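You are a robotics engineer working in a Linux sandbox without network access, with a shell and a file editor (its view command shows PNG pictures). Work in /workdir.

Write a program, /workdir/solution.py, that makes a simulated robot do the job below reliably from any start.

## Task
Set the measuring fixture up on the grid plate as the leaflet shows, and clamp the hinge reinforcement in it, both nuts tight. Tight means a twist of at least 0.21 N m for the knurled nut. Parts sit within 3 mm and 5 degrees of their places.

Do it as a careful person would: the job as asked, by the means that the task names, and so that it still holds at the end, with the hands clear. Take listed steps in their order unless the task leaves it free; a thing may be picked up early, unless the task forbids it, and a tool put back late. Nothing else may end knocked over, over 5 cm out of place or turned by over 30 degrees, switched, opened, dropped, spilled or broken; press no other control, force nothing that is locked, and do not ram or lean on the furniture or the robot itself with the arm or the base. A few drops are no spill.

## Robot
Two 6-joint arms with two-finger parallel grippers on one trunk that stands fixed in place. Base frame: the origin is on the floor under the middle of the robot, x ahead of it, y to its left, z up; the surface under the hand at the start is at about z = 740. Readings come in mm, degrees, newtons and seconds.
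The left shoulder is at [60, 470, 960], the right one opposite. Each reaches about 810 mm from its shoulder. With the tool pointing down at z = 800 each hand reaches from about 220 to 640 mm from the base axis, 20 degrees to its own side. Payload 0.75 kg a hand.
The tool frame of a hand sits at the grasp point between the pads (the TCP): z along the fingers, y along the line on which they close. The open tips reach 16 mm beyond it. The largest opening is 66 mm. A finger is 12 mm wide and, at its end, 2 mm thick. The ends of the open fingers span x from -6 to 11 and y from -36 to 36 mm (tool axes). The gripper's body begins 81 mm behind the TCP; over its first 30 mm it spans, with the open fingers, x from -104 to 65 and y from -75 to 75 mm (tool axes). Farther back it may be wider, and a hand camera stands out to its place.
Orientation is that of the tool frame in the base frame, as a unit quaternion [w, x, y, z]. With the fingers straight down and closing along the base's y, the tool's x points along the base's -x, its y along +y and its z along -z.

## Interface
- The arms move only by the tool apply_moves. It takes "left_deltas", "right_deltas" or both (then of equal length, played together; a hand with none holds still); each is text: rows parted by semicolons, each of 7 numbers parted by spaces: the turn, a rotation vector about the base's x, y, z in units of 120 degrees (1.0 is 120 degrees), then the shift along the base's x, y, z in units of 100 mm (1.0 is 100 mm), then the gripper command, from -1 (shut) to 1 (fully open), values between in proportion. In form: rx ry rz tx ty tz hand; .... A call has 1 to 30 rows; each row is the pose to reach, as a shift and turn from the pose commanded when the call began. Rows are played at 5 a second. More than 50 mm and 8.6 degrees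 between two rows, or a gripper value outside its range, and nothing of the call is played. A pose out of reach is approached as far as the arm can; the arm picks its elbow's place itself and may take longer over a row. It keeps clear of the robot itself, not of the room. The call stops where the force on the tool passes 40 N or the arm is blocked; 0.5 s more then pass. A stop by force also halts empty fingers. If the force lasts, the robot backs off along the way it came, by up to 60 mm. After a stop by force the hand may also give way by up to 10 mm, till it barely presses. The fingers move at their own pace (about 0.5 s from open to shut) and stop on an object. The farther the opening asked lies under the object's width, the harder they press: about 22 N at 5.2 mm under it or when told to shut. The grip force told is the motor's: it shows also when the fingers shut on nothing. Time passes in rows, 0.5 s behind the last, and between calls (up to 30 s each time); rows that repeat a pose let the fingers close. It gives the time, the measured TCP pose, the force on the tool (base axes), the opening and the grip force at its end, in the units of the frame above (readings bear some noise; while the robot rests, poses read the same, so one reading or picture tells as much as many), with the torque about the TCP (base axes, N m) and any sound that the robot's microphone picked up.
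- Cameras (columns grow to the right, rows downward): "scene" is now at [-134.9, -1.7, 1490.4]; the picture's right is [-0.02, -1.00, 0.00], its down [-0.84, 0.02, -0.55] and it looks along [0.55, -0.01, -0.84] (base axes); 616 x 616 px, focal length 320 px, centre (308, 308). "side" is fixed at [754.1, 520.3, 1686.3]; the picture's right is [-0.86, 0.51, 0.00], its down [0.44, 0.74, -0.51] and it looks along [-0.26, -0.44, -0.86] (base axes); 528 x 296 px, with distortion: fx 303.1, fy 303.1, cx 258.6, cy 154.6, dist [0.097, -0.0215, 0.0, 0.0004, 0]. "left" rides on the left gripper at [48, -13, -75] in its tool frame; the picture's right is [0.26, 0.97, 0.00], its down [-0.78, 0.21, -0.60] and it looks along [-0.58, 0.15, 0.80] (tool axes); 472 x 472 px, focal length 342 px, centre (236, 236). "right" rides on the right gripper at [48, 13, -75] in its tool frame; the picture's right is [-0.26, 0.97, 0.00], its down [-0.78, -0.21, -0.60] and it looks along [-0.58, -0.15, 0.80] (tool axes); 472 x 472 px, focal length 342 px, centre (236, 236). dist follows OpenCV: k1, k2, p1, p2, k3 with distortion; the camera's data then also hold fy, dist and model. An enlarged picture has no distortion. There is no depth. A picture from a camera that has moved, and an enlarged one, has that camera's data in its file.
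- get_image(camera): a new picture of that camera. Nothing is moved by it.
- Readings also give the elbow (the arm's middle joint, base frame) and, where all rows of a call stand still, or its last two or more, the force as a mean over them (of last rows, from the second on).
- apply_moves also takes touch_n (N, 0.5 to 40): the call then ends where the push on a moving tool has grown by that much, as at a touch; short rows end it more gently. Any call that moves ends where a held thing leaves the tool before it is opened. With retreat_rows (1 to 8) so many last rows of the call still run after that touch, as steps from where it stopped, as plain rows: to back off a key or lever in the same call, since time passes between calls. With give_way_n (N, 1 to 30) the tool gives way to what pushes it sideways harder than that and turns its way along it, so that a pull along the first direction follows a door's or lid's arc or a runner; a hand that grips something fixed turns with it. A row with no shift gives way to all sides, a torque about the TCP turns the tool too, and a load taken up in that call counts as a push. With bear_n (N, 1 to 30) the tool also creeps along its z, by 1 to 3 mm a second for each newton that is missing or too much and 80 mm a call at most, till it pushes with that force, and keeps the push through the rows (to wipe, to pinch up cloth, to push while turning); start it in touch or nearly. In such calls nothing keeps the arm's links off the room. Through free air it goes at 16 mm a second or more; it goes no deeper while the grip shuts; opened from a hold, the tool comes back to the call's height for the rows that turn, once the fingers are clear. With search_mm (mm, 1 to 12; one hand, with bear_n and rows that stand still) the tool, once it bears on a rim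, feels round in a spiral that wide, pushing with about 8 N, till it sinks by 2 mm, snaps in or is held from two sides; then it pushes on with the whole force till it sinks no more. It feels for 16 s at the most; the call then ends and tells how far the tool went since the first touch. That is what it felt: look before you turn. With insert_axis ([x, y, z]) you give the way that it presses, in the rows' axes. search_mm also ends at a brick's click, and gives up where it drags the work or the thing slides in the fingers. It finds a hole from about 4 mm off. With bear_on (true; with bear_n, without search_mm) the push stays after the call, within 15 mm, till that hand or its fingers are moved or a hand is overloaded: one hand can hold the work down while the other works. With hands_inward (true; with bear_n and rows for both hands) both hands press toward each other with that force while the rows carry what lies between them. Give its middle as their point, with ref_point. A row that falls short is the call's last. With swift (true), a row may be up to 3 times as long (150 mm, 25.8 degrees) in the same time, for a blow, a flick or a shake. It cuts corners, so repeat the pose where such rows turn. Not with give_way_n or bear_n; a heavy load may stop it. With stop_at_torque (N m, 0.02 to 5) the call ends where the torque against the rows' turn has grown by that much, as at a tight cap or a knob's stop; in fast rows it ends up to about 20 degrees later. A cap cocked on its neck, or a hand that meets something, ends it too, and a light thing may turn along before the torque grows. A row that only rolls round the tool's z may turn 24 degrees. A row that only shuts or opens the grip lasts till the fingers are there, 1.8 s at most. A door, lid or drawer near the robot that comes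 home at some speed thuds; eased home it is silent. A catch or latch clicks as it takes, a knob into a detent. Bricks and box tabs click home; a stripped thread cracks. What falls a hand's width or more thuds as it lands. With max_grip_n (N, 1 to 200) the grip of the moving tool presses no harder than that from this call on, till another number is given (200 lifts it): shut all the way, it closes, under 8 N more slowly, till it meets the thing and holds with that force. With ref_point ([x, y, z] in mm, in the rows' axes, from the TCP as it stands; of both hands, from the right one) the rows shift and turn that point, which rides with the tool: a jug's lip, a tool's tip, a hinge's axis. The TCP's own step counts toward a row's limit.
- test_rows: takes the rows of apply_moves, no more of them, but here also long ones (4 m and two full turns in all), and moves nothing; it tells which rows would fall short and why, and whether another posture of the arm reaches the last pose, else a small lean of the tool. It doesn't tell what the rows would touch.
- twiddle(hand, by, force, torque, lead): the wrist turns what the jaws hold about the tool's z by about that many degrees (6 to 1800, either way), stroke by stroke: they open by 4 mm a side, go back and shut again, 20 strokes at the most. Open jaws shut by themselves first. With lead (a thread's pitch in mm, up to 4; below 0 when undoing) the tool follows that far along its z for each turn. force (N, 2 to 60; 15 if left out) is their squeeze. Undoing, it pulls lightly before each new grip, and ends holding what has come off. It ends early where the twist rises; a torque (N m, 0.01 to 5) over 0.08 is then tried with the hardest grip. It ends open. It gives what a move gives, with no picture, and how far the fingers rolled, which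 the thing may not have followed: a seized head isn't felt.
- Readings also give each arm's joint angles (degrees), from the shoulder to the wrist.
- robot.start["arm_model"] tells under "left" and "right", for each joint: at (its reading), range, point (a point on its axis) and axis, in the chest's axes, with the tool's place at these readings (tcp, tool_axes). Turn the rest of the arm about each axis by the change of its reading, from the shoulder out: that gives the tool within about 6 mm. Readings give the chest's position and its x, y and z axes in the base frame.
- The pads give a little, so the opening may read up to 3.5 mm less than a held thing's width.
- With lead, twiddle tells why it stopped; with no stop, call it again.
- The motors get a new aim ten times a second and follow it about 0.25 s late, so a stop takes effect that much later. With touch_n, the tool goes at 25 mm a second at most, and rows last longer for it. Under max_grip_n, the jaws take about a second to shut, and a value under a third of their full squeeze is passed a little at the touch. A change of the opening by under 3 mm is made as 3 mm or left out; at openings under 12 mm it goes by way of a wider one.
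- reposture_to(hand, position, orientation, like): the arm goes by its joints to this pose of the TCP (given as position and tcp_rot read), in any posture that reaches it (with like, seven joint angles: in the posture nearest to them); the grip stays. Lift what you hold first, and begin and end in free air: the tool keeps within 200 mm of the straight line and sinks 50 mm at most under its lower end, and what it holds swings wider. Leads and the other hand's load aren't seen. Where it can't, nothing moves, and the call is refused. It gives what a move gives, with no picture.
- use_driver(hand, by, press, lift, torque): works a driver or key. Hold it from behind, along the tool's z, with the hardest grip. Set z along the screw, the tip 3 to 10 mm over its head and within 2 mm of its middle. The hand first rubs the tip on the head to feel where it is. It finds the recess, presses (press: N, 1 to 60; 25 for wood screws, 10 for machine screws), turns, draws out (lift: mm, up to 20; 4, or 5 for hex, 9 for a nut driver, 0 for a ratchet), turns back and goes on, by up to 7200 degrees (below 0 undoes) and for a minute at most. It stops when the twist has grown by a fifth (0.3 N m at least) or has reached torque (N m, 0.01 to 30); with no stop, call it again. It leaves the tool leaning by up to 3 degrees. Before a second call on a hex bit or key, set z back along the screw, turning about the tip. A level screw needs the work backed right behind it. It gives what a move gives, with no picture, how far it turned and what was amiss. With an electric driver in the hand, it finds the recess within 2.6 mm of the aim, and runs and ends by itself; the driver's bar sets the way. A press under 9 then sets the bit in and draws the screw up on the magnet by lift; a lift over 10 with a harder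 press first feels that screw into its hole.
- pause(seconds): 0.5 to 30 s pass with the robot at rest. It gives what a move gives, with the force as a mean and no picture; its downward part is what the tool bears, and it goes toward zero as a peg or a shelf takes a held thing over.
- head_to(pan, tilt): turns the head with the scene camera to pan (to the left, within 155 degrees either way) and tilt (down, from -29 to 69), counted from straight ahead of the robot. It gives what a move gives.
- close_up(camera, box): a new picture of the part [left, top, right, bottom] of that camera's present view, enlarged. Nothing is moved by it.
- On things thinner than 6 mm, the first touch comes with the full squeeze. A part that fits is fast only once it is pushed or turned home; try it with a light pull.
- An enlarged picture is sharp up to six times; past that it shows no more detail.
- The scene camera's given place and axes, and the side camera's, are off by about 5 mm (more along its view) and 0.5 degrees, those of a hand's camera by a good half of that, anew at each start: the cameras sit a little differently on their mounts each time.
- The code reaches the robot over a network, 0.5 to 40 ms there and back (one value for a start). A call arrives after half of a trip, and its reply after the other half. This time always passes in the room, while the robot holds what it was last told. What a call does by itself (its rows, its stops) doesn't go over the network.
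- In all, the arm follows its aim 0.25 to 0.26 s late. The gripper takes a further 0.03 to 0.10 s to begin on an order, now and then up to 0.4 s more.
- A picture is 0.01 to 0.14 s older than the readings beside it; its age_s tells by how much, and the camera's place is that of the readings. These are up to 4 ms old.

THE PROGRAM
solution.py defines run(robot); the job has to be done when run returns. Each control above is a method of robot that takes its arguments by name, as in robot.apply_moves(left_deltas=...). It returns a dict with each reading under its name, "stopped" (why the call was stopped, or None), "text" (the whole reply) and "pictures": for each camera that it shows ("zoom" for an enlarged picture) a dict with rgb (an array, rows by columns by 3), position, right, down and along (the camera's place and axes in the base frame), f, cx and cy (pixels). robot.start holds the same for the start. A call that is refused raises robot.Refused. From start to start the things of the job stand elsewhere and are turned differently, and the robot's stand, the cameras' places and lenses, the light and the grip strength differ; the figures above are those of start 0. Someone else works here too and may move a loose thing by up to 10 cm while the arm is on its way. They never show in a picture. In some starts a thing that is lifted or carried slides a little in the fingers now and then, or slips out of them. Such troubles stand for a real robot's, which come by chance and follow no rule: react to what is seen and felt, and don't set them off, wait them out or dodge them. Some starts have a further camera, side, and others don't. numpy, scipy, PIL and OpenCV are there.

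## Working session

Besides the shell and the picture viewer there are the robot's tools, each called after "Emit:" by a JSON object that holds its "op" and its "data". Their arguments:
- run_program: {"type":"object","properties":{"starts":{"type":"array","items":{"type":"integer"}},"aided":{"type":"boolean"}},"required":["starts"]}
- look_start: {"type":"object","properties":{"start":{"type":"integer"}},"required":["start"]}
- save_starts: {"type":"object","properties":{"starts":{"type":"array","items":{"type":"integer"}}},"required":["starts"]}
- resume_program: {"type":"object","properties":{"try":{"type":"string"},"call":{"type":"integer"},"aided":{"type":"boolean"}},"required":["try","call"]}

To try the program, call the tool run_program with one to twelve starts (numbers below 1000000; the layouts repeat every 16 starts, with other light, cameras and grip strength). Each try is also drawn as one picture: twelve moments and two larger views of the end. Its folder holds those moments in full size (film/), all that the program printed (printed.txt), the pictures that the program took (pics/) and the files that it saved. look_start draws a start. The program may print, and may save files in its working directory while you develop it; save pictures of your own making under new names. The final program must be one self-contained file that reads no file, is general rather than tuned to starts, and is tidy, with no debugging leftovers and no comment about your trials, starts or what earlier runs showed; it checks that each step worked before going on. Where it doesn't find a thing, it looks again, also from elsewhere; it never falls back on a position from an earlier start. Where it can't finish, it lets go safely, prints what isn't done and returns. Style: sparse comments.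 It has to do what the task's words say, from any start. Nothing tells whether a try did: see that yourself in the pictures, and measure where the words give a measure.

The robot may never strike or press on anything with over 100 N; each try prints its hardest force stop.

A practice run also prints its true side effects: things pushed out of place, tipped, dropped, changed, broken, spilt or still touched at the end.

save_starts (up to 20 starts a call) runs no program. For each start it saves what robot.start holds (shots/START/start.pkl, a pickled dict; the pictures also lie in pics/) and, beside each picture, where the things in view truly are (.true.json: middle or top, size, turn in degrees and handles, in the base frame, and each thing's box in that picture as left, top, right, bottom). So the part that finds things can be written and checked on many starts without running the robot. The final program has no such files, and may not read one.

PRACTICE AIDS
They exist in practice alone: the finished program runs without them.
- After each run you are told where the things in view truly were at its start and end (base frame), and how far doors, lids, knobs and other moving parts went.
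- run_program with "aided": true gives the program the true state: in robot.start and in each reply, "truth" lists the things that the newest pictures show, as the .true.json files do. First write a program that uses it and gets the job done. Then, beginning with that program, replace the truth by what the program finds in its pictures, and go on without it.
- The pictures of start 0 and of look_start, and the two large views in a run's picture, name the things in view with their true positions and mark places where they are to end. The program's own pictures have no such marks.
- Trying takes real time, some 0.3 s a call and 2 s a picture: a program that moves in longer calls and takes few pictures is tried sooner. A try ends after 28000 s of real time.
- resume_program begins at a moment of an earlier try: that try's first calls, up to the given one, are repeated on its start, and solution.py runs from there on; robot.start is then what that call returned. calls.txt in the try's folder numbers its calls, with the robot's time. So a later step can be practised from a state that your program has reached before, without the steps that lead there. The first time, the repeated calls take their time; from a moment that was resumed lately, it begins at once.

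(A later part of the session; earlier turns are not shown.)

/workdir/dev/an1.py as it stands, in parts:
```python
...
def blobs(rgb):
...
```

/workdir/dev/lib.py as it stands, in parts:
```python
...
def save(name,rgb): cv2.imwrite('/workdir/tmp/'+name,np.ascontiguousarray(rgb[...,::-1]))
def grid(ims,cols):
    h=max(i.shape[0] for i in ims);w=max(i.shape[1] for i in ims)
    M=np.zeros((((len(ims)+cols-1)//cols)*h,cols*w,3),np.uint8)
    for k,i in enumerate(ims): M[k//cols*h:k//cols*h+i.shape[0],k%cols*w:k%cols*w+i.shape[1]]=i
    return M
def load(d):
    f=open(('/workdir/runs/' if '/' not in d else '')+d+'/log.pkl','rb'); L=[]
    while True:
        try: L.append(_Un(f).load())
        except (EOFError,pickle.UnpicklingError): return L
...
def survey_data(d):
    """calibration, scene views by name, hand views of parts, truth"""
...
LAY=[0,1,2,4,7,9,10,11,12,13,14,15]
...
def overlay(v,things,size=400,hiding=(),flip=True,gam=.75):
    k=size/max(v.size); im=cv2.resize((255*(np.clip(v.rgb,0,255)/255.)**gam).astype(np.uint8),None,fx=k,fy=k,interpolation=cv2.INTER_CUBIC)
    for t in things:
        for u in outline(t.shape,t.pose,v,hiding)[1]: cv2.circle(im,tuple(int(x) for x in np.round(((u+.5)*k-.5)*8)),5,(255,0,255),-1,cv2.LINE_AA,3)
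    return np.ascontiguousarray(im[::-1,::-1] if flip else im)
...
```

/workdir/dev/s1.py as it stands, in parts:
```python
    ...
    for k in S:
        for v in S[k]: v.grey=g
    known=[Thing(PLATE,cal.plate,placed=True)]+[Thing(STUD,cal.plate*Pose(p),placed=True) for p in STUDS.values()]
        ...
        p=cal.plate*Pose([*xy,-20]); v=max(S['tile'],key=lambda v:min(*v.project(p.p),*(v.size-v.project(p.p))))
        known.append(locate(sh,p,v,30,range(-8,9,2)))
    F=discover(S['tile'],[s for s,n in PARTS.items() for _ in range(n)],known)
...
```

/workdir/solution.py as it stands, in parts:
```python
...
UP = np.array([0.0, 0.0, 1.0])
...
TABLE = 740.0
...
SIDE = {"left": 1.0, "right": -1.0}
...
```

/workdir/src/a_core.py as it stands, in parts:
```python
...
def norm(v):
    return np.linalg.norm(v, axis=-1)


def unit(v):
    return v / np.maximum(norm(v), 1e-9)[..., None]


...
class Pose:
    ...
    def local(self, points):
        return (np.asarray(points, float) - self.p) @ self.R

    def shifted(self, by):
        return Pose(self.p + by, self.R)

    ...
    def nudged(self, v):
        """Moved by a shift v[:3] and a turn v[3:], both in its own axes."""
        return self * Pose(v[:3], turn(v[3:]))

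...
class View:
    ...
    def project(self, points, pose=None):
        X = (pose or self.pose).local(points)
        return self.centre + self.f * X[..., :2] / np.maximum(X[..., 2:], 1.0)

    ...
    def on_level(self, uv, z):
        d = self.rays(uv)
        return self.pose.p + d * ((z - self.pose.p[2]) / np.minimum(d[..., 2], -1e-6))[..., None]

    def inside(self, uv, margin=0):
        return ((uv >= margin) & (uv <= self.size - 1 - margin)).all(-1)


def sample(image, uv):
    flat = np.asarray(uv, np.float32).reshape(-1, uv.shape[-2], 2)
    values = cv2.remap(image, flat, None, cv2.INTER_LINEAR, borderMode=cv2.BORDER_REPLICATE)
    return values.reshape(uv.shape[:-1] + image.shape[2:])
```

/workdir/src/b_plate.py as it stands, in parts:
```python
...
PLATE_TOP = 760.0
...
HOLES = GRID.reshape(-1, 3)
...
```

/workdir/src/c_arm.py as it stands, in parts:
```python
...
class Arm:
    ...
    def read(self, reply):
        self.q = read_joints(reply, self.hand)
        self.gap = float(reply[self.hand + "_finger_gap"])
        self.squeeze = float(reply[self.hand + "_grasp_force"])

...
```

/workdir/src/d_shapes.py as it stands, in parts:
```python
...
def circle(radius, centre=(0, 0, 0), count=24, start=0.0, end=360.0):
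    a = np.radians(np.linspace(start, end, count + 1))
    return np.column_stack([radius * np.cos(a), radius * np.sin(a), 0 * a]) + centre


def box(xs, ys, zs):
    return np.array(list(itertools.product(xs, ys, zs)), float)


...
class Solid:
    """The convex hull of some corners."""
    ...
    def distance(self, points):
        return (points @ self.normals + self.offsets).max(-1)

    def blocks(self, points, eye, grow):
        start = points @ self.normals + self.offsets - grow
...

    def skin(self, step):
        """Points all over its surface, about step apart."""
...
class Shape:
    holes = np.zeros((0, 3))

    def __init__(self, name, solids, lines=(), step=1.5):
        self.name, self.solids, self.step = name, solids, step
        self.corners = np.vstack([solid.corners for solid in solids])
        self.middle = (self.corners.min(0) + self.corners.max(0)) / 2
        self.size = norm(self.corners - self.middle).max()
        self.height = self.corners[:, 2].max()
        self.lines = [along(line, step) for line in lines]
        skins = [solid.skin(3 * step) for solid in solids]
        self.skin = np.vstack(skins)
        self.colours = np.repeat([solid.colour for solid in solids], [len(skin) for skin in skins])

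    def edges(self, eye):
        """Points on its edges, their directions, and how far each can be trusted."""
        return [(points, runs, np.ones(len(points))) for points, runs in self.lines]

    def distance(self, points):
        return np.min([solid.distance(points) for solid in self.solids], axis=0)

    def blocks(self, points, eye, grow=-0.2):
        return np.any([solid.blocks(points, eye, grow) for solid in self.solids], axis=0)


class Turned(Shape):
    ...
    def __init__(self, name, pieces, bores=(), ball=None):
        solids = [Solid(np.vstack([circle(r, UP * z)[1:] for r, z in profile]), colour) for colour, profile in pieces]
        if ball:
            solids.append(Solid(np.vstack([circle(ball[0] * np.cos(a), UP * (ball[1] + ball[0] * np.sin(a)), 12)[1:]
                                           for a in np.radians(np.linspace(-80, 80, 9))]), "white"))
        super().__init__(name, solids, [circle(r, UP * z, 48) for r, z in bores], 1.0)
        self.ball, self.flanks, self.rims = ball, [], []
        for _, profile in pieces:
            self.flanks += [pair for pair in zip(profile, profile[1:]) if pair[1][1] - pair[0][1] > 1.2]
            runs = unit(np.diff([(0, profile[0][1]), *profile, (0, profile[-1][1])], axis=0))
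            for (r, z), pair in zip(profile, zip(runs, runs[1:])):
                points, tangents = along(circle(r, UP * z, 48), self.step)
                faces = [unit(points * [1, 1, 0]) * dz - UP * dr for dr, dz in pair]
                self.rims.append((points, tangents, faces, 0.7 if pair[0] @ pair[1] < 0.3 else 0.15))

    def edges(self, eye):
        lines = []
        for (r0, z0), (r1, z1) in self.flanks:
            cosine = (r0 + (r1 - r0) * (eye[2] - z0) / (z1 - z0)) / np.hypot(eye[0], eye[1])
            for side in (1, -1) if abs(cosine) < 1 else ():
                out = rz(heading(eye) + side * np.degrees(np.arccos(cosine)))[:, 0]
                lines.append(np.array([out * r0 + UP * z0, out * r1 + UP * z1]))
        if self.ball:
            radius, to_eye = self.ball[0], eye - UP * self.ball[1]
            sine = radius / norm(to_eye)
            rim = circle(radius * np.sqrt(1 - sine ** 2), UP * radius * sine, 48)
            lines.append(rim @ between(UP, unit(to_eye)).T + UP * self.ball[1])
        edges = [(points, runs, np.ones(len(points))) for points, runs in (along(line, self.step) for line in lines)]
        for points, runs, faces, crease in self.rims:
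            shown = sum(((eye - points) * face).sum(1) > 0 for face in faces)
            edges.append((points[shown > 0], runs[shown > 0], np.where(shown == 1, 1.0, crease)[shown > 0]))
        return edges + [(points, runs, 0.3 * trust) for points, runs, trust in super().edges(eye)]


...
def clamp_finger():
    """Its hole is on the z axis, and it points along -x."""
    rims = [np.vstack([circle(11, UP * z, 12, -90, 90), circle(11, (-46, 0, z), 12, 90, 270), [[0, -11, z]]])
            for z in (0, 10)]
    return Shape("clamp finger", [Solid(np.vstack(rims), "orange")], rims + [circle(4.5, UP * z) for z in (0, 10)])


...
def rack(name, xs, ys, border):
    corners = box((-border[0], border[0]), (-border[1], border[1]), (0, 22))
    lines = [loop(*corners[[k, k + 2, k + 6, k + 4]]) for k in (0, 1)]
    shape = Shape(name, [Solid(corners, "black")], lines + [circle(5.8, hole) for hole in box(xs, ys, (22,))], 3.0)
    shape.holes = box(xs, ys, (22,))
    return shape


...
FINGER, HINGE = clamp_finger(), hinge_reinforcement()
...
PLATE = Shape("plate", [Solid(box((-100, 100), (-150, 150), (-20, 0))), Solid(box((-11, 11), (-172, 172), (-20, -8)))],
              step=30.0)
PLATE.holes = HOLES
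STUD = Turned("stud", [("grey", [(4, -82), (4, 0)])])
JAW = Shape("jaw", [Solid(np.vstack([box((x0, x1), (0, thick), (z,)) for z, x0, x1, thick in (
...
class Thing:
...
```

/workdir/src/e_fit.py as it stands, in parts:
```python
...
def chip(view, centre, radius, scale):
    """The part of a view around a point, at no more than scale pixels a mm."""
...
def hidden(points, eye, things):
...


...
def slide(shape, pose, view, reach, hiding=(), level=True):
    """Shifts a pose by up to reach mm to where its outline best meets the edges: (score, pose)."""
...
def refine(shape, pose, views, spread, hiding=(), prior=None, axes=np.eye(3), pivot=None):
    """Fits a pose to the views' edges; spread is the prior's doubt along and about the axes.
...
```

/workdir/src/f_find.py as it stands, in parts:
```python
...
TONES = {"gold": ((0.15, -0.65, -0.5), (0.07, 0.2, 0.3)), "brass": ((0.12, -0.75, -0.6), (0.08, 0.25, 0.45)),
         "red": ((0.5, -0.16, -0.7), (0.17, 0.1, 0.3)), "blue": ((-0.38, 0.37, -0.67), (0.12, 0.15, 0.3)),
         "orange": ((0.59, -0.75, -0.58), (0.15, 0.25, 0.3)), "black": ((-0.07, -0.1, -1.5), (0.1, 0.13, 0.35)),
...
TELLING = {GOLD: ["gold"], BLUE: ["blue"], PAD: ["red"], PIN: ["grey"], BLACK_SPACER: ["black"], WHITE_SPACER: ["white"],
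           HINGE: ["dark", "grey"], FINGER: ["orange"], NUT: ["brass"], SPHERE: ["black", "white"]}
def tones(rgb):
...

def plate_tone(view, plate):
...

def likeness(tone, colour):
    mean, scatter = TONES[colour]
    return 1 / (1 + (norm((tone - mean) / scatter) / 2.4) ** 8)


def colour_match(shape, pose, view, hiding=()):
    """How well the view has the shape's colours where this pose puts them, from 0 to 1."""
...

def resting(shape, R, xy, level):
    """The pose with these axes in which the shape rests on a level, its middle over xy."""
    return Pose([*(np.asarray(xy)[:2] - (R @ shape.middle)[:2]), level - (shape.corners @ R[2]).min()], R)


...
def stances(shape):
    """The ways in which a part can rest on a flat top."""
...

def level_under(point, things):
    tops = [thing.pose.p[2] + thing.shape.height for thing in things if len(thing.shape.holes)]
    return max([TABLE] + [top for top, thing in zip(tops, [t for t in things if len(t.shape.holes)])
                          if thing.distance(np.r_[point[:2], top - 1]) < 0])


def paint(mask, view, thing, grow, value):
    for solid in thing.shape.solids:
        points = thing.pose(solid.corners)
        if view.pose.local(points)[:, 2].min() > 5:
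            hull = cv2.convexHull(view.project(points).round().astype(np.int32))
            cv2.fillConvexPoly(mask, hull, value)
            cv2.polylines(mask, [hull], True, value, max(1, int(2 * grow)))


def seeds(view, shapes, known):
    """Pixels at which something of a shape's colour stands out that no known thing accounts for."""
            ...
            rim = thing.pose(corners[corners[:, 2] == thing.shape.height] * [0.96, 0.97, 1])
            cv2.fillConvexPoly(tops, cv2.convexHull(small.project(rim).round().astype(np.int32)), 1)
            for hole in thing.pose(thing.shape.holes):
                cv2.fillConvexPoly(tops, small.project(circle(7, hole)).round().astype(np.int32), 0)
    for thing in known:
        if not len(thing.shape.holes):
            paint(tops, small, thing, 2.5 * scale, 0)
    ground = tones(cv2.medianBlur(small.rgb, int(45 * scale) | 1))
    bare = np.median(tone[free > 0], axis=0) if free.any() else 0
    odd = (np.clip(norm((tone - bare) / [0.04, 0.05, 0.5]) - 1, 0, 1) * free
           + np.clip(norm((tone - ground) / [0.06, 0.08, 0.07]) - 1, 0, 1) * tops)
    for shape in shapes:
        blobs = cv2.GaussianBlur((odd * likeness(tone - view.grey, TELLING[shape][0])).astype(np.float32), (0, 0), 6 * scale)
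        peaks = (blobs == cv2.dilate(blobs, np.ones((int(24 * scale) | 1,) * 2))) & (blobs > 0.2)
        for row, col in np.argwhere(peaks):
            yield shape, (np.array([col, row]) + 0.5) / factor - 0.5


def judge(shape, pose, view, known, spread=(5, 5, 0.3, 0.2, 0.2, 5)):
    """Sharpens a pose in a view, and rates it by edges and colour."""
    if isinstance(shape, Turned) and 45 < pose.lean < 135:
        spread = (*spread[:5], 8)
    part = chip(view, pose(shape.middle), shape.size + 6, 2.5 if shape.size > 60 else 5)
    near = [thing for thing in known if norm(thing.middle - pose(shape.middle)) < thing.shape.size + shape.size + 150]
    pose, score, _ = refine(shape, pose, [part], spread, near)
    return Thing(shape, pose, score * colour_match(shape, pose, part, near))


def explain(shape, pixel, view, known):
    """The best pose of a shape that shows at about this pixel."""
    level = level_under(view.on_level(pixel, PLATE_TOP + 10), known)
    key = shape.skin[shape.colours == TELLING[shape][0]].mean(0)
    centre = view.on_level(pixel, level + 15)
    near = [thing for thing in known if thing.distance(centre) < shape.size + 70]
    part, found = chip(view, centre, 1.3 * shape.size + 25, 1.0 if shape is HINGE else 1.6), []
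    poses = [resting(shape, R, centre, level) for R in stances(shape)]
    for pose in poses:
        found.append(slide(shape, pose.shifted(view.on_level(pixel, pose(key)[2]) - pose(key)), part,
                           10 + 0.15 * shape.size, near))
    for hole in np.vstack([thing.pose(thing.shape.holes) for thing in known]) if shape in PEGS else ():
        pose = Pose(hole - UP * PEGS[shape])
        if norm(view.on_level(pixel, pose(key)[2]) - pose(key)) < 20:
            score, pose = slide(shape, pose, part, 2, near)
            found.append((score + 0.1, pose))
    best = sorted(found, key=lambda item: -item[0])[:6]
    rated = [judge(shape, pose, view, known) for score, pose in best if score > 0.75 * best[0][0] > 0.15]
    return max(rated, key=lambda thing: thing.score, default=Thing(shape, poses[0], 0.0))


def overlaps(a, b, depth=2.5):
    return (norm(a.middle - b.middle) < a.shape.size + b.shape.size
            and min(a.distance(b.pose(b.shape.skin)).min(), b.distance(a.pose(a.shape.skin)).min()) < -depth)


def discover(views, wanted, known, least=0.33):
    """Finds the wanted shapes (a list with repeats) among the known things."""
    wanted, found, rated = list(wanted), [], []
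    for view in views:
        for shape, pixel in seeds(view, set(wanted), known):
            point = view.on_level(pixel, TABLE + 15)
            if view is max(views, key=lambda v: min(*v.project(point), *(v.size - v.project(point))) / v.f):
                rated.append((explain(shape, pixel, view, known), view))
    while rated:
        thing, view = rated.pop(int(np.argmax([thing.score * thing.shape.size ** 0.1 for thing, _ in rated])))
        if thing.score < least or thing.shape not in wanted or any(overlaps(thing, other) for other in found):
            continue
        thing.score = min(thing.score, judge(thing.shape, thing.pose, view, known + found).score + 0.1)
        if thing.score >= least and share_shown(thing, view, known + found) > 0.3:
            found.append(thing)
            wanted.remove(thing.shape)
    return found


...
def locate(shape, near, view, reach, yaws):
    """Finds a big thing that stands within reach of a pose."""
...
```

View /workdir/tmp/a.png

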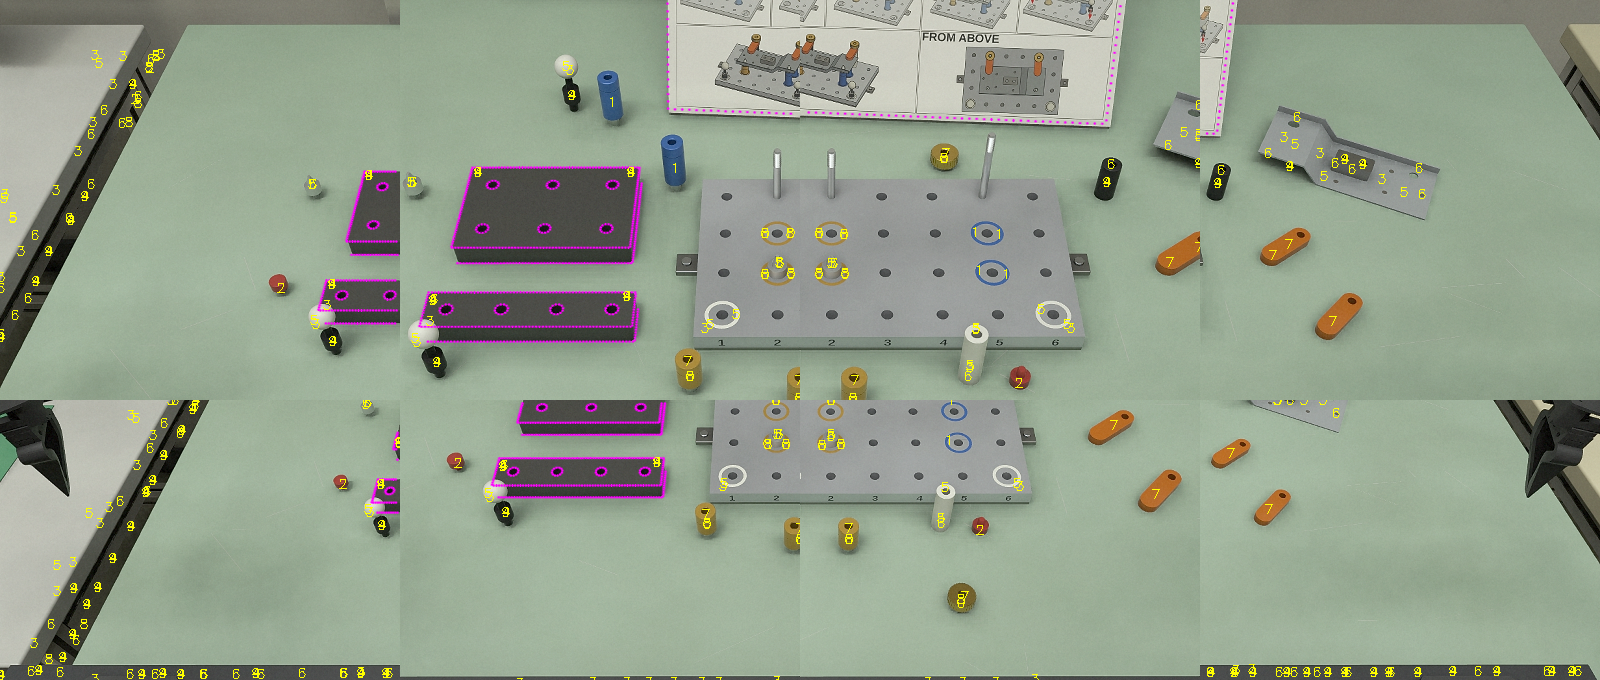

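```bash
cd /workdir; python3 - <<'E'
p='src/f_find.py'; s=open(p).read()
s=s.replace('''    bare = np.median(tone[free > 0], axis=0) if free.any() else 0
    odd = (np.clip(norm((tone - bare) / [0.04, 0.05, 0.5]) - 1, 0, 1) * free
           + np.clip(norm((tone - ground) / [0.06, 0.08, 0.07]) - 1, 0, 1) * tops)
    for shape in shapes:
''','''    unlike = norm((tone - view.grey - view.table) / [0.04, 0.05, 0.5])
    bare = cv2.erode((unlike < 1).astype(np.uint8), np.ones((7, 7)))
    table = np.zeros_like(free)
    if bare.any():
        cv2.fillConvexPoly(table, cv2.convexHull(cv2.findNonZero(bare)), 1)
    odd = np.clip(unlike - 1, 0, 1) * free * table + np.clip(norm((tone - ground) / [0.06, 0.08, 0.07]) - 1, 0, 1) * tops
    for shape in shapes:
''')
s=s.replace('''            yield shape, (np.array([col, row]) + 0.5) / factor - 0.5''','''            yield shape, (np.array([col, row]) + 0.5) / factor - 0.5, blobs[row, col]''')
a=s.index("    for view in views:\n        for shape, pixel in seeds"); b=s.index("    while rated:")
s=s[:a]+'''    starts = [(*seed, view) for view in views for seed in seeds(view, set(wanted), known)]
    for shape, pixel, _, view in sorted(starts, key=lambda start: (-start[0].size, -start[2])):
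        point, sure = view.on_level(pixel, TABLE), [thing for thing, _ in rated if thing.score > 0.55]
        central = view is max(views, key=lambda v: min(*v.project(point), *(v.size - v.project(point))) / v.f)
        if (central and not hidden(point[None], view.pose.p, sure)[0]
                and sum(thing.shape is shape and thing.score > 0.62 for thing in sure) < wanted.count(shape)):
            rated.append((explain(shape, pixel, view, known), view))
'''+s[b:]
s=s.replace('''def likeness(''','''def table_tone(view, plate):
    """The table's colour against the plate's."""
    uv = view.project(plate(box(np.arange(-130, 140, 20), (-195, -185, -175, 175, 185, 195), (-20,))))
    return np.median(tones(sample(view.rgb, uv[None]))[0][view.inside(uv)], axis=0) - plate_tone(view, plate)


def likeness(''')
open(p,'w').write(s)
E
cd dev; sed -i 's/for v in S\[k\]: v.grey=g/for v in S[k]: v.grey=g; v.table=table_tone(S["plate2"][0],cal.plate)/' s1.py; timeout 500 python3 -u s1.py
```

```text
0 19.8s 15 [0.43, 0.83, 0.78] low [('hinge reinforcement', 0.51), ('reference sphere', 0.53)] 
   BAD rest pad [588.0, 386.0, 750.0] 0 179.0 None
   BAD tall blue column [518.0, 214.0, 772.0] 0 -121.0 (array([514.07, 206.65, 793.9 ]), 180, 0, np.float64(0.6099655452836639))
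   BAD rest pad [413.0, 14.0, 750.0] 0 127.0 None
   BAD knurled nut [484.0, -372.0, 748.0] 0 100.0 (array([ 481.01, -375.65,  753.98]), 90, -34, np.float64(0.6147572854391744))
1 13.4s 15 [0.61, 0.91, 0.83] low [('gold column', 0.39), ('hinge reinforcement', 0.41)] 
   BAD rest pad [395.0, 191.0, 750.0] 0 44.0 None
   BAD rest pad [358.0, 186.0, 750.0] 0 -144.0 None
   BAD clamp finger [394.0, -171.0, 745.0] 0 -23.0 (array([ 390.88, -175.2 ,  744.97]), 0, -113, np.float64(0.7371265187552533))
2 14.7s 13 [0.52, 0.44, 0.81] low [('locating pin', 0.53), ('reference sphere', 0.58)] 
   BAD rest pad [353.0, 412.0, 750.0] 0 -76.0 None
   BAD rest pad [349.0, 371.0, 750.0] 0 -153.0 None
   BAD reference sphere [547.0, 301.0, 751.0] 85 -176.0 (array([750.19, 288.22, 775.62]), 0, 0, np.float64(0.5844319660494361))
   BAD hinge reinforcement [617.0, -255.0, 755.0] 0 -147.0 None
   BAD clamp finger [436.0, -343.0, 745.0] 0 -17.0 (array([ 436.47, -341.46,  744.96]), 0, -108, np.float64(0.6995972325362781))
4 5.6s 15 [0.64, 0.89, 0.79] low [('clamp finger', 0.47), ('reference sphere', 0.58)] 
   BAD rest pad [689.0, 399.0, 750.0] 0 -43.0 None
   BAD tall blue column [470.0, 571.0, 772.0] 0 -116.0 (array([462.5 , 578.61, 771.97]), 0, 0, np.float64(0.773399279775923))
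   BAD rest pad [512.0, 519.0, 750.0] 0 119.0 None
   BAD long white spacer [699.0, 107.0, 771.0] 0 -33.0 (array([696.53, 116.75, 771.  ]), 0, 0, np.float64(0.6700727246359598))
   BAD clamp finger [563.0, -380.0, 745.0] 0 -161.0 (array([ 566.38, -371.45,  744.97]), 0, 110, np.float64(0.6084979513380395))
7 15.9s 15 [0.53, 0.84, 0.78] low [('hinge reinforcement', 0.41), ('clamp finger', 0.44)] 
   BAD rest pad [701.0, 249.0, 750.0] 0 -106.0 None
   BAD rest pad [400.0, 323.0, 750.0] 0 42.0 None
   BAD clamp finger [351.0, -269.0, 745.0] 0 -17.0 (array([ 354.77, -270.57,  744.95]), 0, -107, np.float64(0.7456346748434999))
9 4.1s 15 [0.62, 0.87, 0.8] low [('reference sphere', 0.42), ('reference sphere', 0.61)] 
   BAD rest pad [696.0, 294.0, 750.0] 0 157.0 None
   BAD rest pad [566.0, 421.0, 750.0] 0 88.0 None
10 10.1s 15 [0.67, 0.92, 0.84] low [('hinge reinforcement', 0.37), ('reference sphere', 0.61)] 
   BAD rest pad [679.0, 478.0, 750.0] 0 150.0 None
   BAD rest pad [497.0, 487.0, 750.0] 0 -86.0 None
   BAD clamp finger [376.0, -233.0, 745.0] 0 -125.0 (array([ 372.05, -235.69,  744.98]), 0, 145, np.float64(0.7266056478322385))
11 5.8s 15 [0.56, 0.87, 0.77] low [('clamp finger', 0.36), ('clamp finger', 0.47)] 
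   BAD rest pad [499.0, 134.0, 750.0] 0 118.0 None
   BAD rest pad [364.0, 194.0, 750.0] 0 -167.0 None
12 12.7s 16 [0.58, 0.89, 0.77] low [('rest pad', 0.37), ('gold column', 0.48)] 
   BAD rest pad [497.0, 268.0, 750.0] 0 44.0 (array([395.73, 392.52, 749.98]), 0, 0, np.float64(0.3744988383072799))
   BAD clamp finger [561.0, -444.0, 745.0] 0 81.0 (array([ 564.82, -441.07,  744.96]), 0, -9, np.float64(0.5305778100619541))
   BAD knurled nut [485.0, -302.0, 748.0] 0 158.0 (array([ 486.49, -298.77,  754.  ]), 90, -22, np.float64(0.6971196971641677))
13 14.1s 15 [0.59, 0.88, 0.84] low [('hinge reinforcement', 0.35), ('gold column', 0.43)] 
   BAD short gold column [520.0, 416.0, 762.0] 0 35.0 (array([541.98, 420.26, 751.  ]), 90, 35, np.float64(0.42506859348855275))
   BAD rest pad [449.0, 243.0, 750.0] 0 -47.0 None
   BAD locating pin [701.0, 401.0, 757.0] 0 115.0 (array([702.39, 388.93, 756.5 ]), 0, 0, np.float64(0.6528037604484112))
   BAD rest pad [658.0, 193.0, 750.0] 0 -31.0 None
   BAD reference sphere [565.0, 497.0, 776.0] 0 30.0 (array([567.59, 486.65, 775.63]), 0, 0, np.float64(0.4968447058705055))
   BAD hinge reinforcement [634.0, -326.0, 755.0] 0 172.0 (array([ 624.03, -336.93,  754.99]), 0, -96, np.float64(0.35283854753566357))
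   BAD short black spacer [418.0, -138.0, 761.0] 0 98.0 (array([ 411.66, -146.23,  760.96]), 0, 0, np.float64(0.8938675181238942))
   BAD clamp finger [533.0, -189.0, 745.0] 0 38.0 (array([ 526.27, -199.06,  744.96]), 0, 127, np.float64(0.7970097762478306))
   BAD knurled nut [509.0, -434.0, 748.0] 0 0.0 (array([ 497.7 , -442.88,  747.86]), 0, 0, np.float64(0.6200975856191966))
14 10.0s 15 [0.58, 0.9, 0.79] low [('reference sphere', 0.55), ('hinge reinforcement', 0.56)] 
   BAD rest pad [482.0, 368.0, 750.0] 0 -165.0 None
   BAD rest pad [395.0, -170.0, 750.0] 180 34.0 None
   BAD clamp finger [445.0, -381.0, 745.0] 0 -135.0 (array([ 447.83, -383.18,  744.97]), 0, 134, np.float64(0.7100351814124655))
15 5.2s 15 [0.62, 0.86, 0.79] low [('reference sphere', 0.5), ('reference sphere', 0.55)] 
   BAD rest pad [676.0, 204.0, 750.0] 0 -110.0 None
   BAD rest pad [584.0, 57.0, 750.0] 0 -65.0 None
   BAD clamp finger [325.0, -280.0, 745.0] 0 86.0 (array([ 321.75, -283.61,  744.96]), 0, -4, np.float64(0.6777705346617054))
```

```bash
cd /workdir/dev; cat > s3.py <<'E'
from lib import *
D=pickle.load(open('/workdir/tmp/layouts.pkl','rb'))
SH={s.name:s for s in [*PARTS,*RACKS,PLATE,STUD,LEAFLET]}
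ims=[]
for L,X,r in [(0,(484,-372,748),25),(12,(485,-302,748),25),(0,(518,214,772),45),(1,(394,-171,745),40),(13,(520,416,762),45),(2,(547,301,751),60),(2,(617,-255,755),110),(13,(634,-326,755),110),(0,(413,14,750),20),(11,(499,134,750),20)]:
    cal,S,H,T=survey_data(L); X=np.array(X,float)
    v=max(S['tile'],key=lambda v:min(*v.project(X),*(v.size-v.project(X)))); c=chip(v,X,r,9)
    ims.append(overlay(c,[Thing(SH[n],Pose(p,R)) for n,p,R,_ in D[L] if norm(p-X)<r+30 and n not in('plate',)],320,flip=False))
    if r==20: print(tones(c.rgb[c.size[1]//2-3:c.size[1]//2+3,c.size[0]//2-3:c.size[0]//2+3]).mean((0,1))-plate_tone(S['plate2'][0],cal.plate))
save('a.png',grid(ims,5))
E
python3 s3.py
```

```text
[ 0.83 -0.19 -0.77]
[ 0.55 -0.25 -1.26]
```

View /workdir/tmp/a.png

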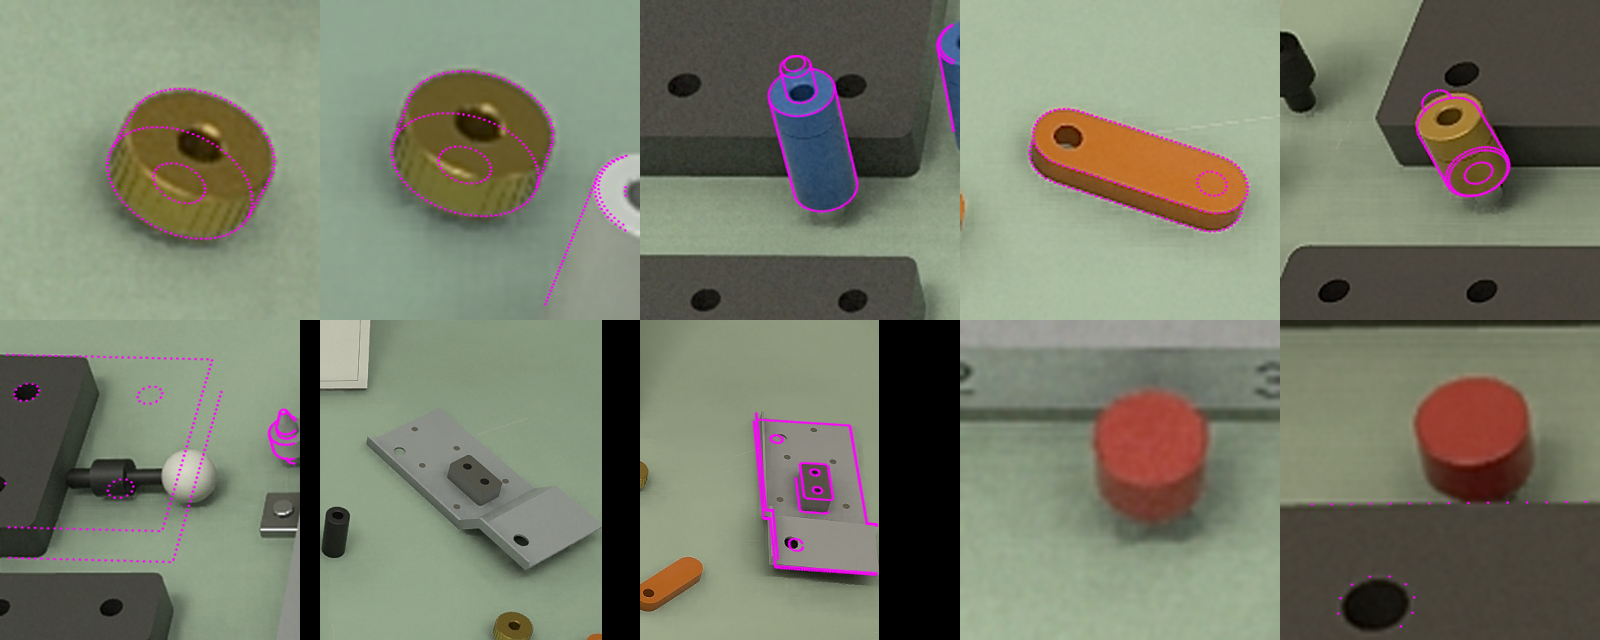

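```bash
cd /workdir; python3 - <<'E'
p='src/f_find.py'; s=open(p).read()
s=s.replace('"red": ((0.5, -0.16, -0.7), (0.17, 0.1, 0.3))','"red": ((0.75, -0.2, -0.85), (0.22, 0.12, 0.35))')
s=s.replace('''def resting(''','''def bores_show(shape, pose, view, hiding=()):
    """1 if the bores that face the camera stand out from the faces around them, down to 0.5."""
    marks = [1.0]
    for mouth, out in shape.bores:
        if unit(pose.local(view.pose.p) - mouth) @ out > 0.3 and not hidden(pose([mouth + out]), view.pose.p, hiding)[0]:
            inner, outer = (tones(sample(view.rgb, view.project(pose(circle(r, mouth)))[None]))[0] for r in (2.5, 7.5))
            marks.append(np.clip(np.percentile(norm(inner - np.median(outer, axis=0)), 70) / 0.4, 0, 1))
    return 0.5 + 0.5 * min(marks)


def resting(''')
s=s.replace('''score * colour_match(shape, pose, part, near))''','''score * colour_match(shape, pose, part, near) * bores_show(shape, pose, part, near))''')
s=s.replace('''    best = sorted(found, key=lambda item: -item[0])[:6]
    rated = [judge(shape, pose, view, known) for score, pose in best if score > 0.75 * best[0][0] > 0.15]
    return max(rated, key=lambda thing: thing.score, default=Thing(shape, poses[0], 0.0))''','''    found = [(score * bores_show(shape, pose, part) * (1 if pose.lean < 5 else 0.85), pose) for score, pose in found]
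    best = sorted(found, key=lambda item: -item[0])[:4]
    if shape is HINGE:
        best = [max((slide(shape, pose.nudged([0, 0, 0, 0, 0, yaw]), part, 5, near) for yaw in range(-4, 5)),
                    key=lambda item: item[0]) for _, pose in best[:2]]
    rated = [judge(shape, pose, view, known) for score, pose in best if score > 0.7 * best[0][0] > 0.12]
    return max(rated, key=lambda thing: thing.score - 0.08 * (thing.pose.lean > 5), default=Thing(shape, poses[0], 0.0))''')
s=s.replace("if self.x","")
open(p,'w').write(s)
p='src/d_shapes.py'; s=open(p).read()
s=s.replace('''    holes = np.zeros((0, 3))

    def __init__(self, name, solids, lines=(), step=1.5):
        self.name, self.solids, self.step = name, solids, step
''','''    """Convex solids with the lines that show on them; bores are (mouth, way out), holes take pegs."""

    def __init__(self, name, solids, lines=(), step=1.5, bores=(), holes=()):
        self.name, self.solids, self.step = name, solids, step
        self.bores, self.holes = bores, np.reshape(holes, (-1, 3))
''')
s=s.replace('''[circle(r, UP * z, 48) for r, z in bores], 1.0)''','''[circle(r, UP * z, 48) for r, z in bores], 1.0,
                         [(UP * z, UP if z else -UP) for _, z in bores])''')
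s=s.replace("(points, runs, 0.3 * trust)","(points, runs, 0.6 * trust)")
s=s.replace('''rims + [circle(4.5, UP * z) for z in (0, 10)])''','''rims + [circle(4.5, UP * z) for z in (0, 10)],
                 bores=[(UP * 10, UP), (UP * 0, -UP)])''')
s=s.replace('''    shape = Shape(name, [Solid(corners, "black")], lines + [circle(5.8, hole) for hole in box(xs, ys, (22,))], 3.0)
    shape.holes = box(xs, ys, (22,))
    return shape''','''    holes = box(xs, ys, (22,))
    return Shape(name, [Solid(corners, "black")], lines + [circle(5.8, hole) for hole in holes], 3.0, holes=holes)''')
s=s.replace("PLATE.holes = HOLES\n","").replace("              step=30.0)","              step=30.0, holes=HOLES)")
open(p,'w').write(s)
p='dev/s1.py'; s=open(p).read()
s=s.replace("locate(sh,p,v,30,range(-8,9,2))","locate(sh,p,S['scene'][0],120,range(-30,31,3))); known[-1]=(locate(sh,known[-1].pose,v,10,range(-3,4,1))")
s=s.replace(">10 or",">18 or")
open(p,'w').write(s)
E
cd dev; timeout 500 python3 -u s1.py
```

```text
0 17.5s 17 [0.43, 0.83, 0.78] low [('hinge reinforcement', 0.53), ('reference sphere', 0.53)] 
   BAD tall blue column [518.0, 214.0, 772.0] 0 -121.0 (array([514.1 , 206.66, 793.86]), 180, 0, np.float64(0.6101299436920005))
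1 6.4s 17 [0.61, 0.91, 0.83] low [('gold column', 0.39), ('locating pin', 0.57)] 
2 6.0s 16 [0.52, 0.91, 0.81] low [('locating pin', 0.53), ('reference sphere', 0.58)] 
   BAD reference sphere [547.0, 301.0, 751.0] 85 -176.0 (array([750.19, 288.22, 775.62]), 0, 0, np.float64(0.5844319660494361))
4 5.2s 17 [0.64, 0.89, 0.79] low [('clamp finger', 0.47), ('reference sphere', 0.58)] 
   BAD tall blue column [513.0, 324.0, 751.0] 90 -77.0 (array([494.87, 328.85, 751.  ]), 90, 11, np.float64(0.596069525226958))
7 15.0s 17 [0.53, 0.84, 0.78] low [('clamp finger', 0.44), ('locating pin', 0.47)] 
9 4.0s 17 [0.62, 0.87, 0.8] low [('reference sphere', 0.42), ('knurled nut', 0.6)] 
10 4.5s 17 [0.67, 0.92, 0.84] low [('clamp finger', 0.6), ('reference sphere', 0.61)] 
11 5.4s 17 [0.56, 0.87, 0.77] low [('clamp finger', 0.36), ('clamp finger', 0.47)] 
12 9.2s 17 [0.58, 0.9, 0.78] low [('gold column', 0.49), ('clamp finger', 0.51)] 
13 5.7s 17 [0.59, 0.88, 0.82] low [('gold column', 0.35), ('reference sphere', 0.5)] 
14 5.4s 17 [0.58, 0.9, 0.79] low [('clamp finger', 0.51), ('reference sphere', 0.55)] 
   BAD rest pad [395.0, -170.0, 750.0] 180 34.0 (array([ 392.82, -169.41,  749.99]), 0, 0, np.float64(0.739339464082386))
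15 5.4s 17 [0.62, 0.85, 0.79] low [('reference sphere', 0.5), ('reference sphere', 0.55)] 
```

```bash
cd /workdir; python3 - <<'E'
p='src/f_find.py'; s=open(p).read()
a=s.index("def level_under"); b=s.index("def paint")
s=s[:a]+'''def level_under(point, things):
    """The height of the plate, rack or table under a point."""
    bases = [thing for thing in things if len(thing.shape.holes) and thing.distance(np.r_[point[:2], TABLE + 16]) < 0]
    return max([TABLE] + [thing.pose.p[2] + thing.shape.height for thing in bases])


'''+s[b:]
a=s.index("    level = level_under(view"); b=s.index("    for hole in np.vstack")
s=s[:a]+'''    key = shape.skin[shape.colours == TELLING[shape][0]].mean(0)
    centre = view.on_level(pixel, PLATE_TOP)
    near = [thing for thing in known if thing.distance(centre) < shape.size + 70]
    part, found = chip(view, centre, 1.3 * shape.size + 25, 1.0 if shape is HINGE else 1.6), []
    for level, R in itertools.product({TABLE, level_under(view.on_level(pixel, PLATE_TOP + 12), near)}, stances(shape)):
        pose = resting(shape, R, centre, level)
        pose = pose.shifted(view.on_level(pixel, pose(key)[2]) - pose(key))
        score, pose = slide(shape, pose, part, 10 + 0.15 * shape.size, near)
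        if abs(level_under(pose(shape.middle), near) - level) < 1:
            found.append((score, pose))
'''+s[b:]
s=s.replace("default=Thing(shape, poses[0], 0.0))","default=Thing(shape, Pose(), 0.0))")
open(p,'w').write(s)
E
cd dev; timeout 500 python3 -u s1.py | grep -B1 BAD
```

```text
2 6.4s 16 [0.52, 0.91, 0.81] low [('locating pin', 0.53), ('reference sphere', 0.58)] 
   BAD reference sphere [547.0, 301.0, 751.0] 85 -176.0 (array([750.19, 288.22, 775.62]), 0, 0, np.float64(0.5844319660494361))
4 5.7s 17 [0.64, 0.89, 0.79] low [('clamp finger', 0.47), ('reference sphere', 0.58)] 
   BAD tall blue column [513.0, 324.0, 751.0] 90 -77.0 (array([494.87, 328.85, 751.  ]), 90, 11, np.float64(0.596069525226958))
--
14 5.6s 17 [0.58, 0.9, 0.79] low [('clamp finger', 0.51), ('reference sphere', 0.55)] 
   BAD rest pad [395.0, -170.0, 750.0] 180 34.0 (array([ 392.82, -169.41,  749.99]), 0, 0, np.float64(0.739339464082386))
```

```bash
cd /workdir/dev; cat > s3.py <<'E'
from lib import *
D=pickle.load(open('/workdir/tmp/layouts.pkl','rb'))
SH={s.name:s for s in [*PARTS,*RACKS,PLATE,STUD,LEAFLET]}
ims=[]
for L,X,r in [(4,(513,324,751),50),(2,(547,301,751),50),(14,(395,-170,750),20),(13,(520,416,762),35),(11,(0,0,0),45)]:
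    cal,S,H,T=survey_data(L); X=np.array(X,float); known=[Thing(SH[n],Pose(p,R),placed=pl) for n,p,R,pl in D[L]]
    if L==11: X=[k for k in known if k.shape is FINGER][-1].middle
    v=max(S['tile'],key=lambda v:min(*v.project(X),*(v.size-v.project(X)))); v.grey=plate_tone(S['plate2'][0],cal.plate); v.table=table_tone(S['plate2'][0],cal.plate); c=chip(v,X,r,9)
    ex=[]
    if L==2:
        for s,u,b in seeds(v,[SPHERE],known[:6]):
            if norm(v.on_level(u,750)-X)<50: t=explain(s,u,v,known[:6]); print(u,b,t.score,t.middle,t.pose.lean); ex.append(t)
    ims.append(overlay(c,[k for k in known+ex if norm(k.middle-X)<r+30 and k.shape is not PLATE],320,flip=False))
save('a.png',grid(ims,5))
E
python3 s3.py
```

```text
[ 87.26 404.45] 0.8732194 0.45153771618663885 [550.01 302.05 750.64] 85.58522303578847
```

View /workdir/tmp/a.png

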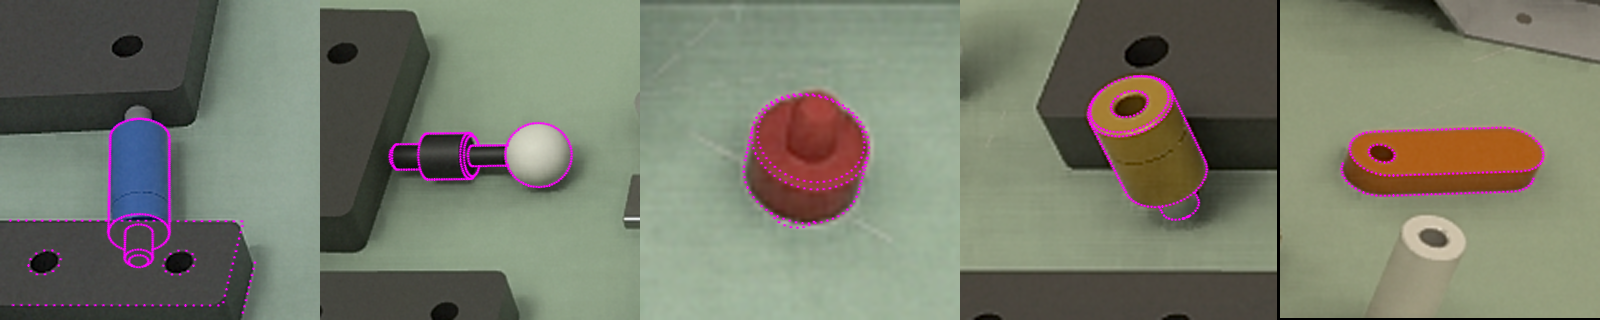

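```bash
cd /workdir; python3 - <<'E'
p='src/f_find.py'; s=open(p).read()
s=s.replace('''        central = view is max(views, key=lambda v: min(*v.project(point), *(v.size - v.project(point))) / v.f)
        if (central and not''','''        margins = {v: min(*v.project(point), *(v.size - v.project(point))) / v.f for v in views}
        if (margins[view] > 0.5 * max(margins.values()) and not''')
s=s.replace('''    best = sorted(found, key=lambda item: -item[0])[:4]
''','''    best = [(score, pose) for score, pose in sorted(found, key=lambda item: -item[0])[:12]
            if in_hole(shape, pose) or not any(overlaps(Thing(shape, pose), other, 5) for other in near)][:4]
''')
s=s.replace('''def overlaps(''','''def in_hole(shape, pose):
    return shape in PEGS and pose.lean < 8 and abs(pose.p[2] + PEGS[shape] - PLATE_TOP - 1) < 3


def overlaps(''')
open(p,'w').write(s)
E
cd dev; timeout 500 python3 -u s1.py | grep -B1 BAD; cat > col.py <<'E'
from lib import *
D=pickle.load(open('/workdir/tmp/layouts.pkl','rb'))
SH={s.name:s for s in [*PARTS,*RACKS,PLATE,STUD,LEAFLET]}
C={};C2={}
def add(C,sh,p,v,g):
    pts=p(sh.skin + 0.15 * (sh.skin * [0, 0, 1] - sh.skin) * isinstance(sh, Turned)); ok=~sh.blocks(sh.skin,p.local(v.pose.p)); f=tones(sample(v.rgb,v.project(pts)[None]))[0]-g
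    for col in TELLING[sh]:
        m=ok&(sh.colours==col); C.setdefault((col,sh.name[:9]),[]).append(np.percentile(f[m],[25,50,75],axis=0))
for L in LAY:
    cal,S,H,T=survey_data(L); g=plate_tone(S['plate2'][0],cal.plate)
    things=[Thing(SH[n],Pose(p,R)) for n,p,R,_ in D[L][6:]]
    for t in things:
        X=t.middle; v=max(S['tile'],key=lambda v:min(*v.project(X),*(v.size-v.project(X)))); add(C,t.shape,t.pose,v,g)
    G={h:np.median([plate_tone(v,cal.plate) for v in H if v.info[0]=='cal' and v.info[1]==h],axis=0) for h in SIDE}
    if L<3: print([plate_tone(v,cal.plate).round(2).tolist()[2] for v in H if v.info[0]=='cal'][:9])
    for v in H:
        if v.info[0]=='part':
            t=min(things,key=lambda t:norm(t.middle-v.info[3]['centre'])); s,p=slide(t.shape,t.pose,chip(v,t.middle,t.shape.size+15,1.6),12); p,s,_=refine(t.shape,p,[chip(v,t.middle,t.shape.size+15,5)],[5,5,1,.2,.2,5])
            if s>.45: add(C2,t.shape,p,v,G[v.info[1]])
for k in sorted(C):
    for c in (C,C2):
        v=np.array(c.get(k,np.zeros((1,3,3)))); print(k if c is C else '   hand',np.median(v[:,1],0),np.percentile(v[:,0],5,axis=0),np.percentile(v[:,2],95,axis=0))
E
python3 col.py
```

```text
14 6.2s 17 [0.58, 0.9, 0.79] low [('clamp finger', 0.51), ('reference sphere', 0.55)] 
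   BAD rest pad [395.0, -170.0, 750.0] 180 34.0 (array([ 392.82, -169.41,  749.99]), 0, 0, np.float64(0.739339464082386))
[4.679999828338623, 4.880000114440918, 5.019999980926514, 4.940000057220459, 4.820000171661377, 4.880000114440918, 4.869999885559082, 4.900000095367432, 4.800000190734863]
[5.03000020980835, 5.010000228881836, 5.099999904632568, 5.03000020980835, 5.039999961853027, 5.099999904632568, 5.079999923706055, 5.110000133514404, 5.119999885559082]
[5.010000228881836, 4.960000038146973, 4.840000152587891, 4.900000095367432, 4.889999866485596, 4.909999847412109, 4.920000076293945, 4.829999923706055, 4.909999847412109]
('black', 'black spa') [-0.09 -0.16 -1.54] [-0.14 -0.26 -1.85] [-0.02 -0.08 -1.27]
   hand [-0.09 -0.15 -1.41] [-0.13 -0.2  -1.8 ] [ 0.02 -0.05 -1.1 ]
('black', 'reference') [-0.09 -0.17 -1.75] [-0.2  -0.26 -2.11] [-0.01 -0.08 -1.27]
   hand [-0.04 -0.14 -1.57] [-0.12 -0.21 -2.33] [ 0.03 -0.03 -1.11]
('blue', 'blue colu') [-0.47  0.43 -0.71] [-0.54  0.28 -0.94] [-0.36  0.54 -0.48]
   hand [-0.36  0.28 -0.94] [-0.55  0.15 -1.57] [-0.25  0.52 -0.53]
('brass', 'knurled n') [ 0.22 -0.89 -0.8 ] [ 0.11 -0.98 -0.92] [ 0.25 -0.81 -0.48]
   hand [ 0.23 -0.86 -0.85] [ 0.2  -0.98 -1.22] [ 0.25 -0.8  -0.59]
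('dark', 'hinge rei') [-0.   -0.05 -0.69] [-0.02 -0.1  -0.76] [ 0.03 -0.01 -0.34]
   hand [-0.   -0.05 -0.71] [-0.03 -0.1  -0.99] [ 0.02 -0.01 -0.38]
('gold', 'gold colu') [ 0.19 -0.87 -0.61] [ 0.14 -1.   -0.94] [ 0.28 -0.69 -0.32]
   hand [ 0.23 -0.84 -0.83] [ 0.09 -1.03 -1.5 ] [ 0.29 -0.52 -0.6 ]
('grey', 'hinge rei') [-0.05 -0.05 -0.21] [-0.11 -0.13 -0.54] [-0.02 -0.01 -0.04]
   hand [-0.03 -0.04 -0.42] [-0.1  -0.13 -0.76] [-0.01  0.   -0.14]
('grey', 'locating ') [-0.07 -0.11 -0.18] [-0.11 -0.15 -0.37] [-0.01 -0.05 -0.07]
   hand [-0.02 -0.07 -0.38] [-0.1  -0.15 -0.58] [ 0.03 -0.04 -0.07]
('orange', 'clamp fin') [ 0.58 -0.79 -0.57] [ 0.23 -1.19 -0.78] [ 0.7  -0.3  -0.27]
   hand [ 0.42 -0.45 -0.56] [ 0.19 -1.05 -1.03] [ 0.69 -0.28 -0.34]
('red', 'rest pad') [ 0.88 -0.2  -0.79] [ 0.65 -0.25 -1.25] [ 1.03 -0.14 -0.64]
   hand [ 1.   -0.19 -1.08] [ 0.66 -0.26 -1.73] [ 1.06 -0.14 -0.8 ]
('white', 'reference') [ 0.01 -0.07  0.27] [-0.02 -0.12 -0.1 ] [ 0.03 -0.06  0.4 ]
   hand [ 0.01 -0.09 -0.18] [-0.01 -0.12 -0.46] [ 0.02 -0.08  0.19]
('white', 'white spa') [-0.02 -0.13 -0.03] [-0.04 -0.14 -0.15] [ 0.   -0.08  0.07]
   hand [-0.03 -0.14 -0.27] [-0.06 -0.17 -0.38] [-0.01 -0.12 -0.07]
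numpy/_core/fromnumeric.py:3860: RuntimeWarning: Mean of empty slice.
  return _methods._mean(a, axis=axis, dtype=dtype,
numpy/_core/_methods.py:144: RuntimeWarning: invalid value encountered in scalar divide
  ret = ret.dtype.type(ret / rcount)
```

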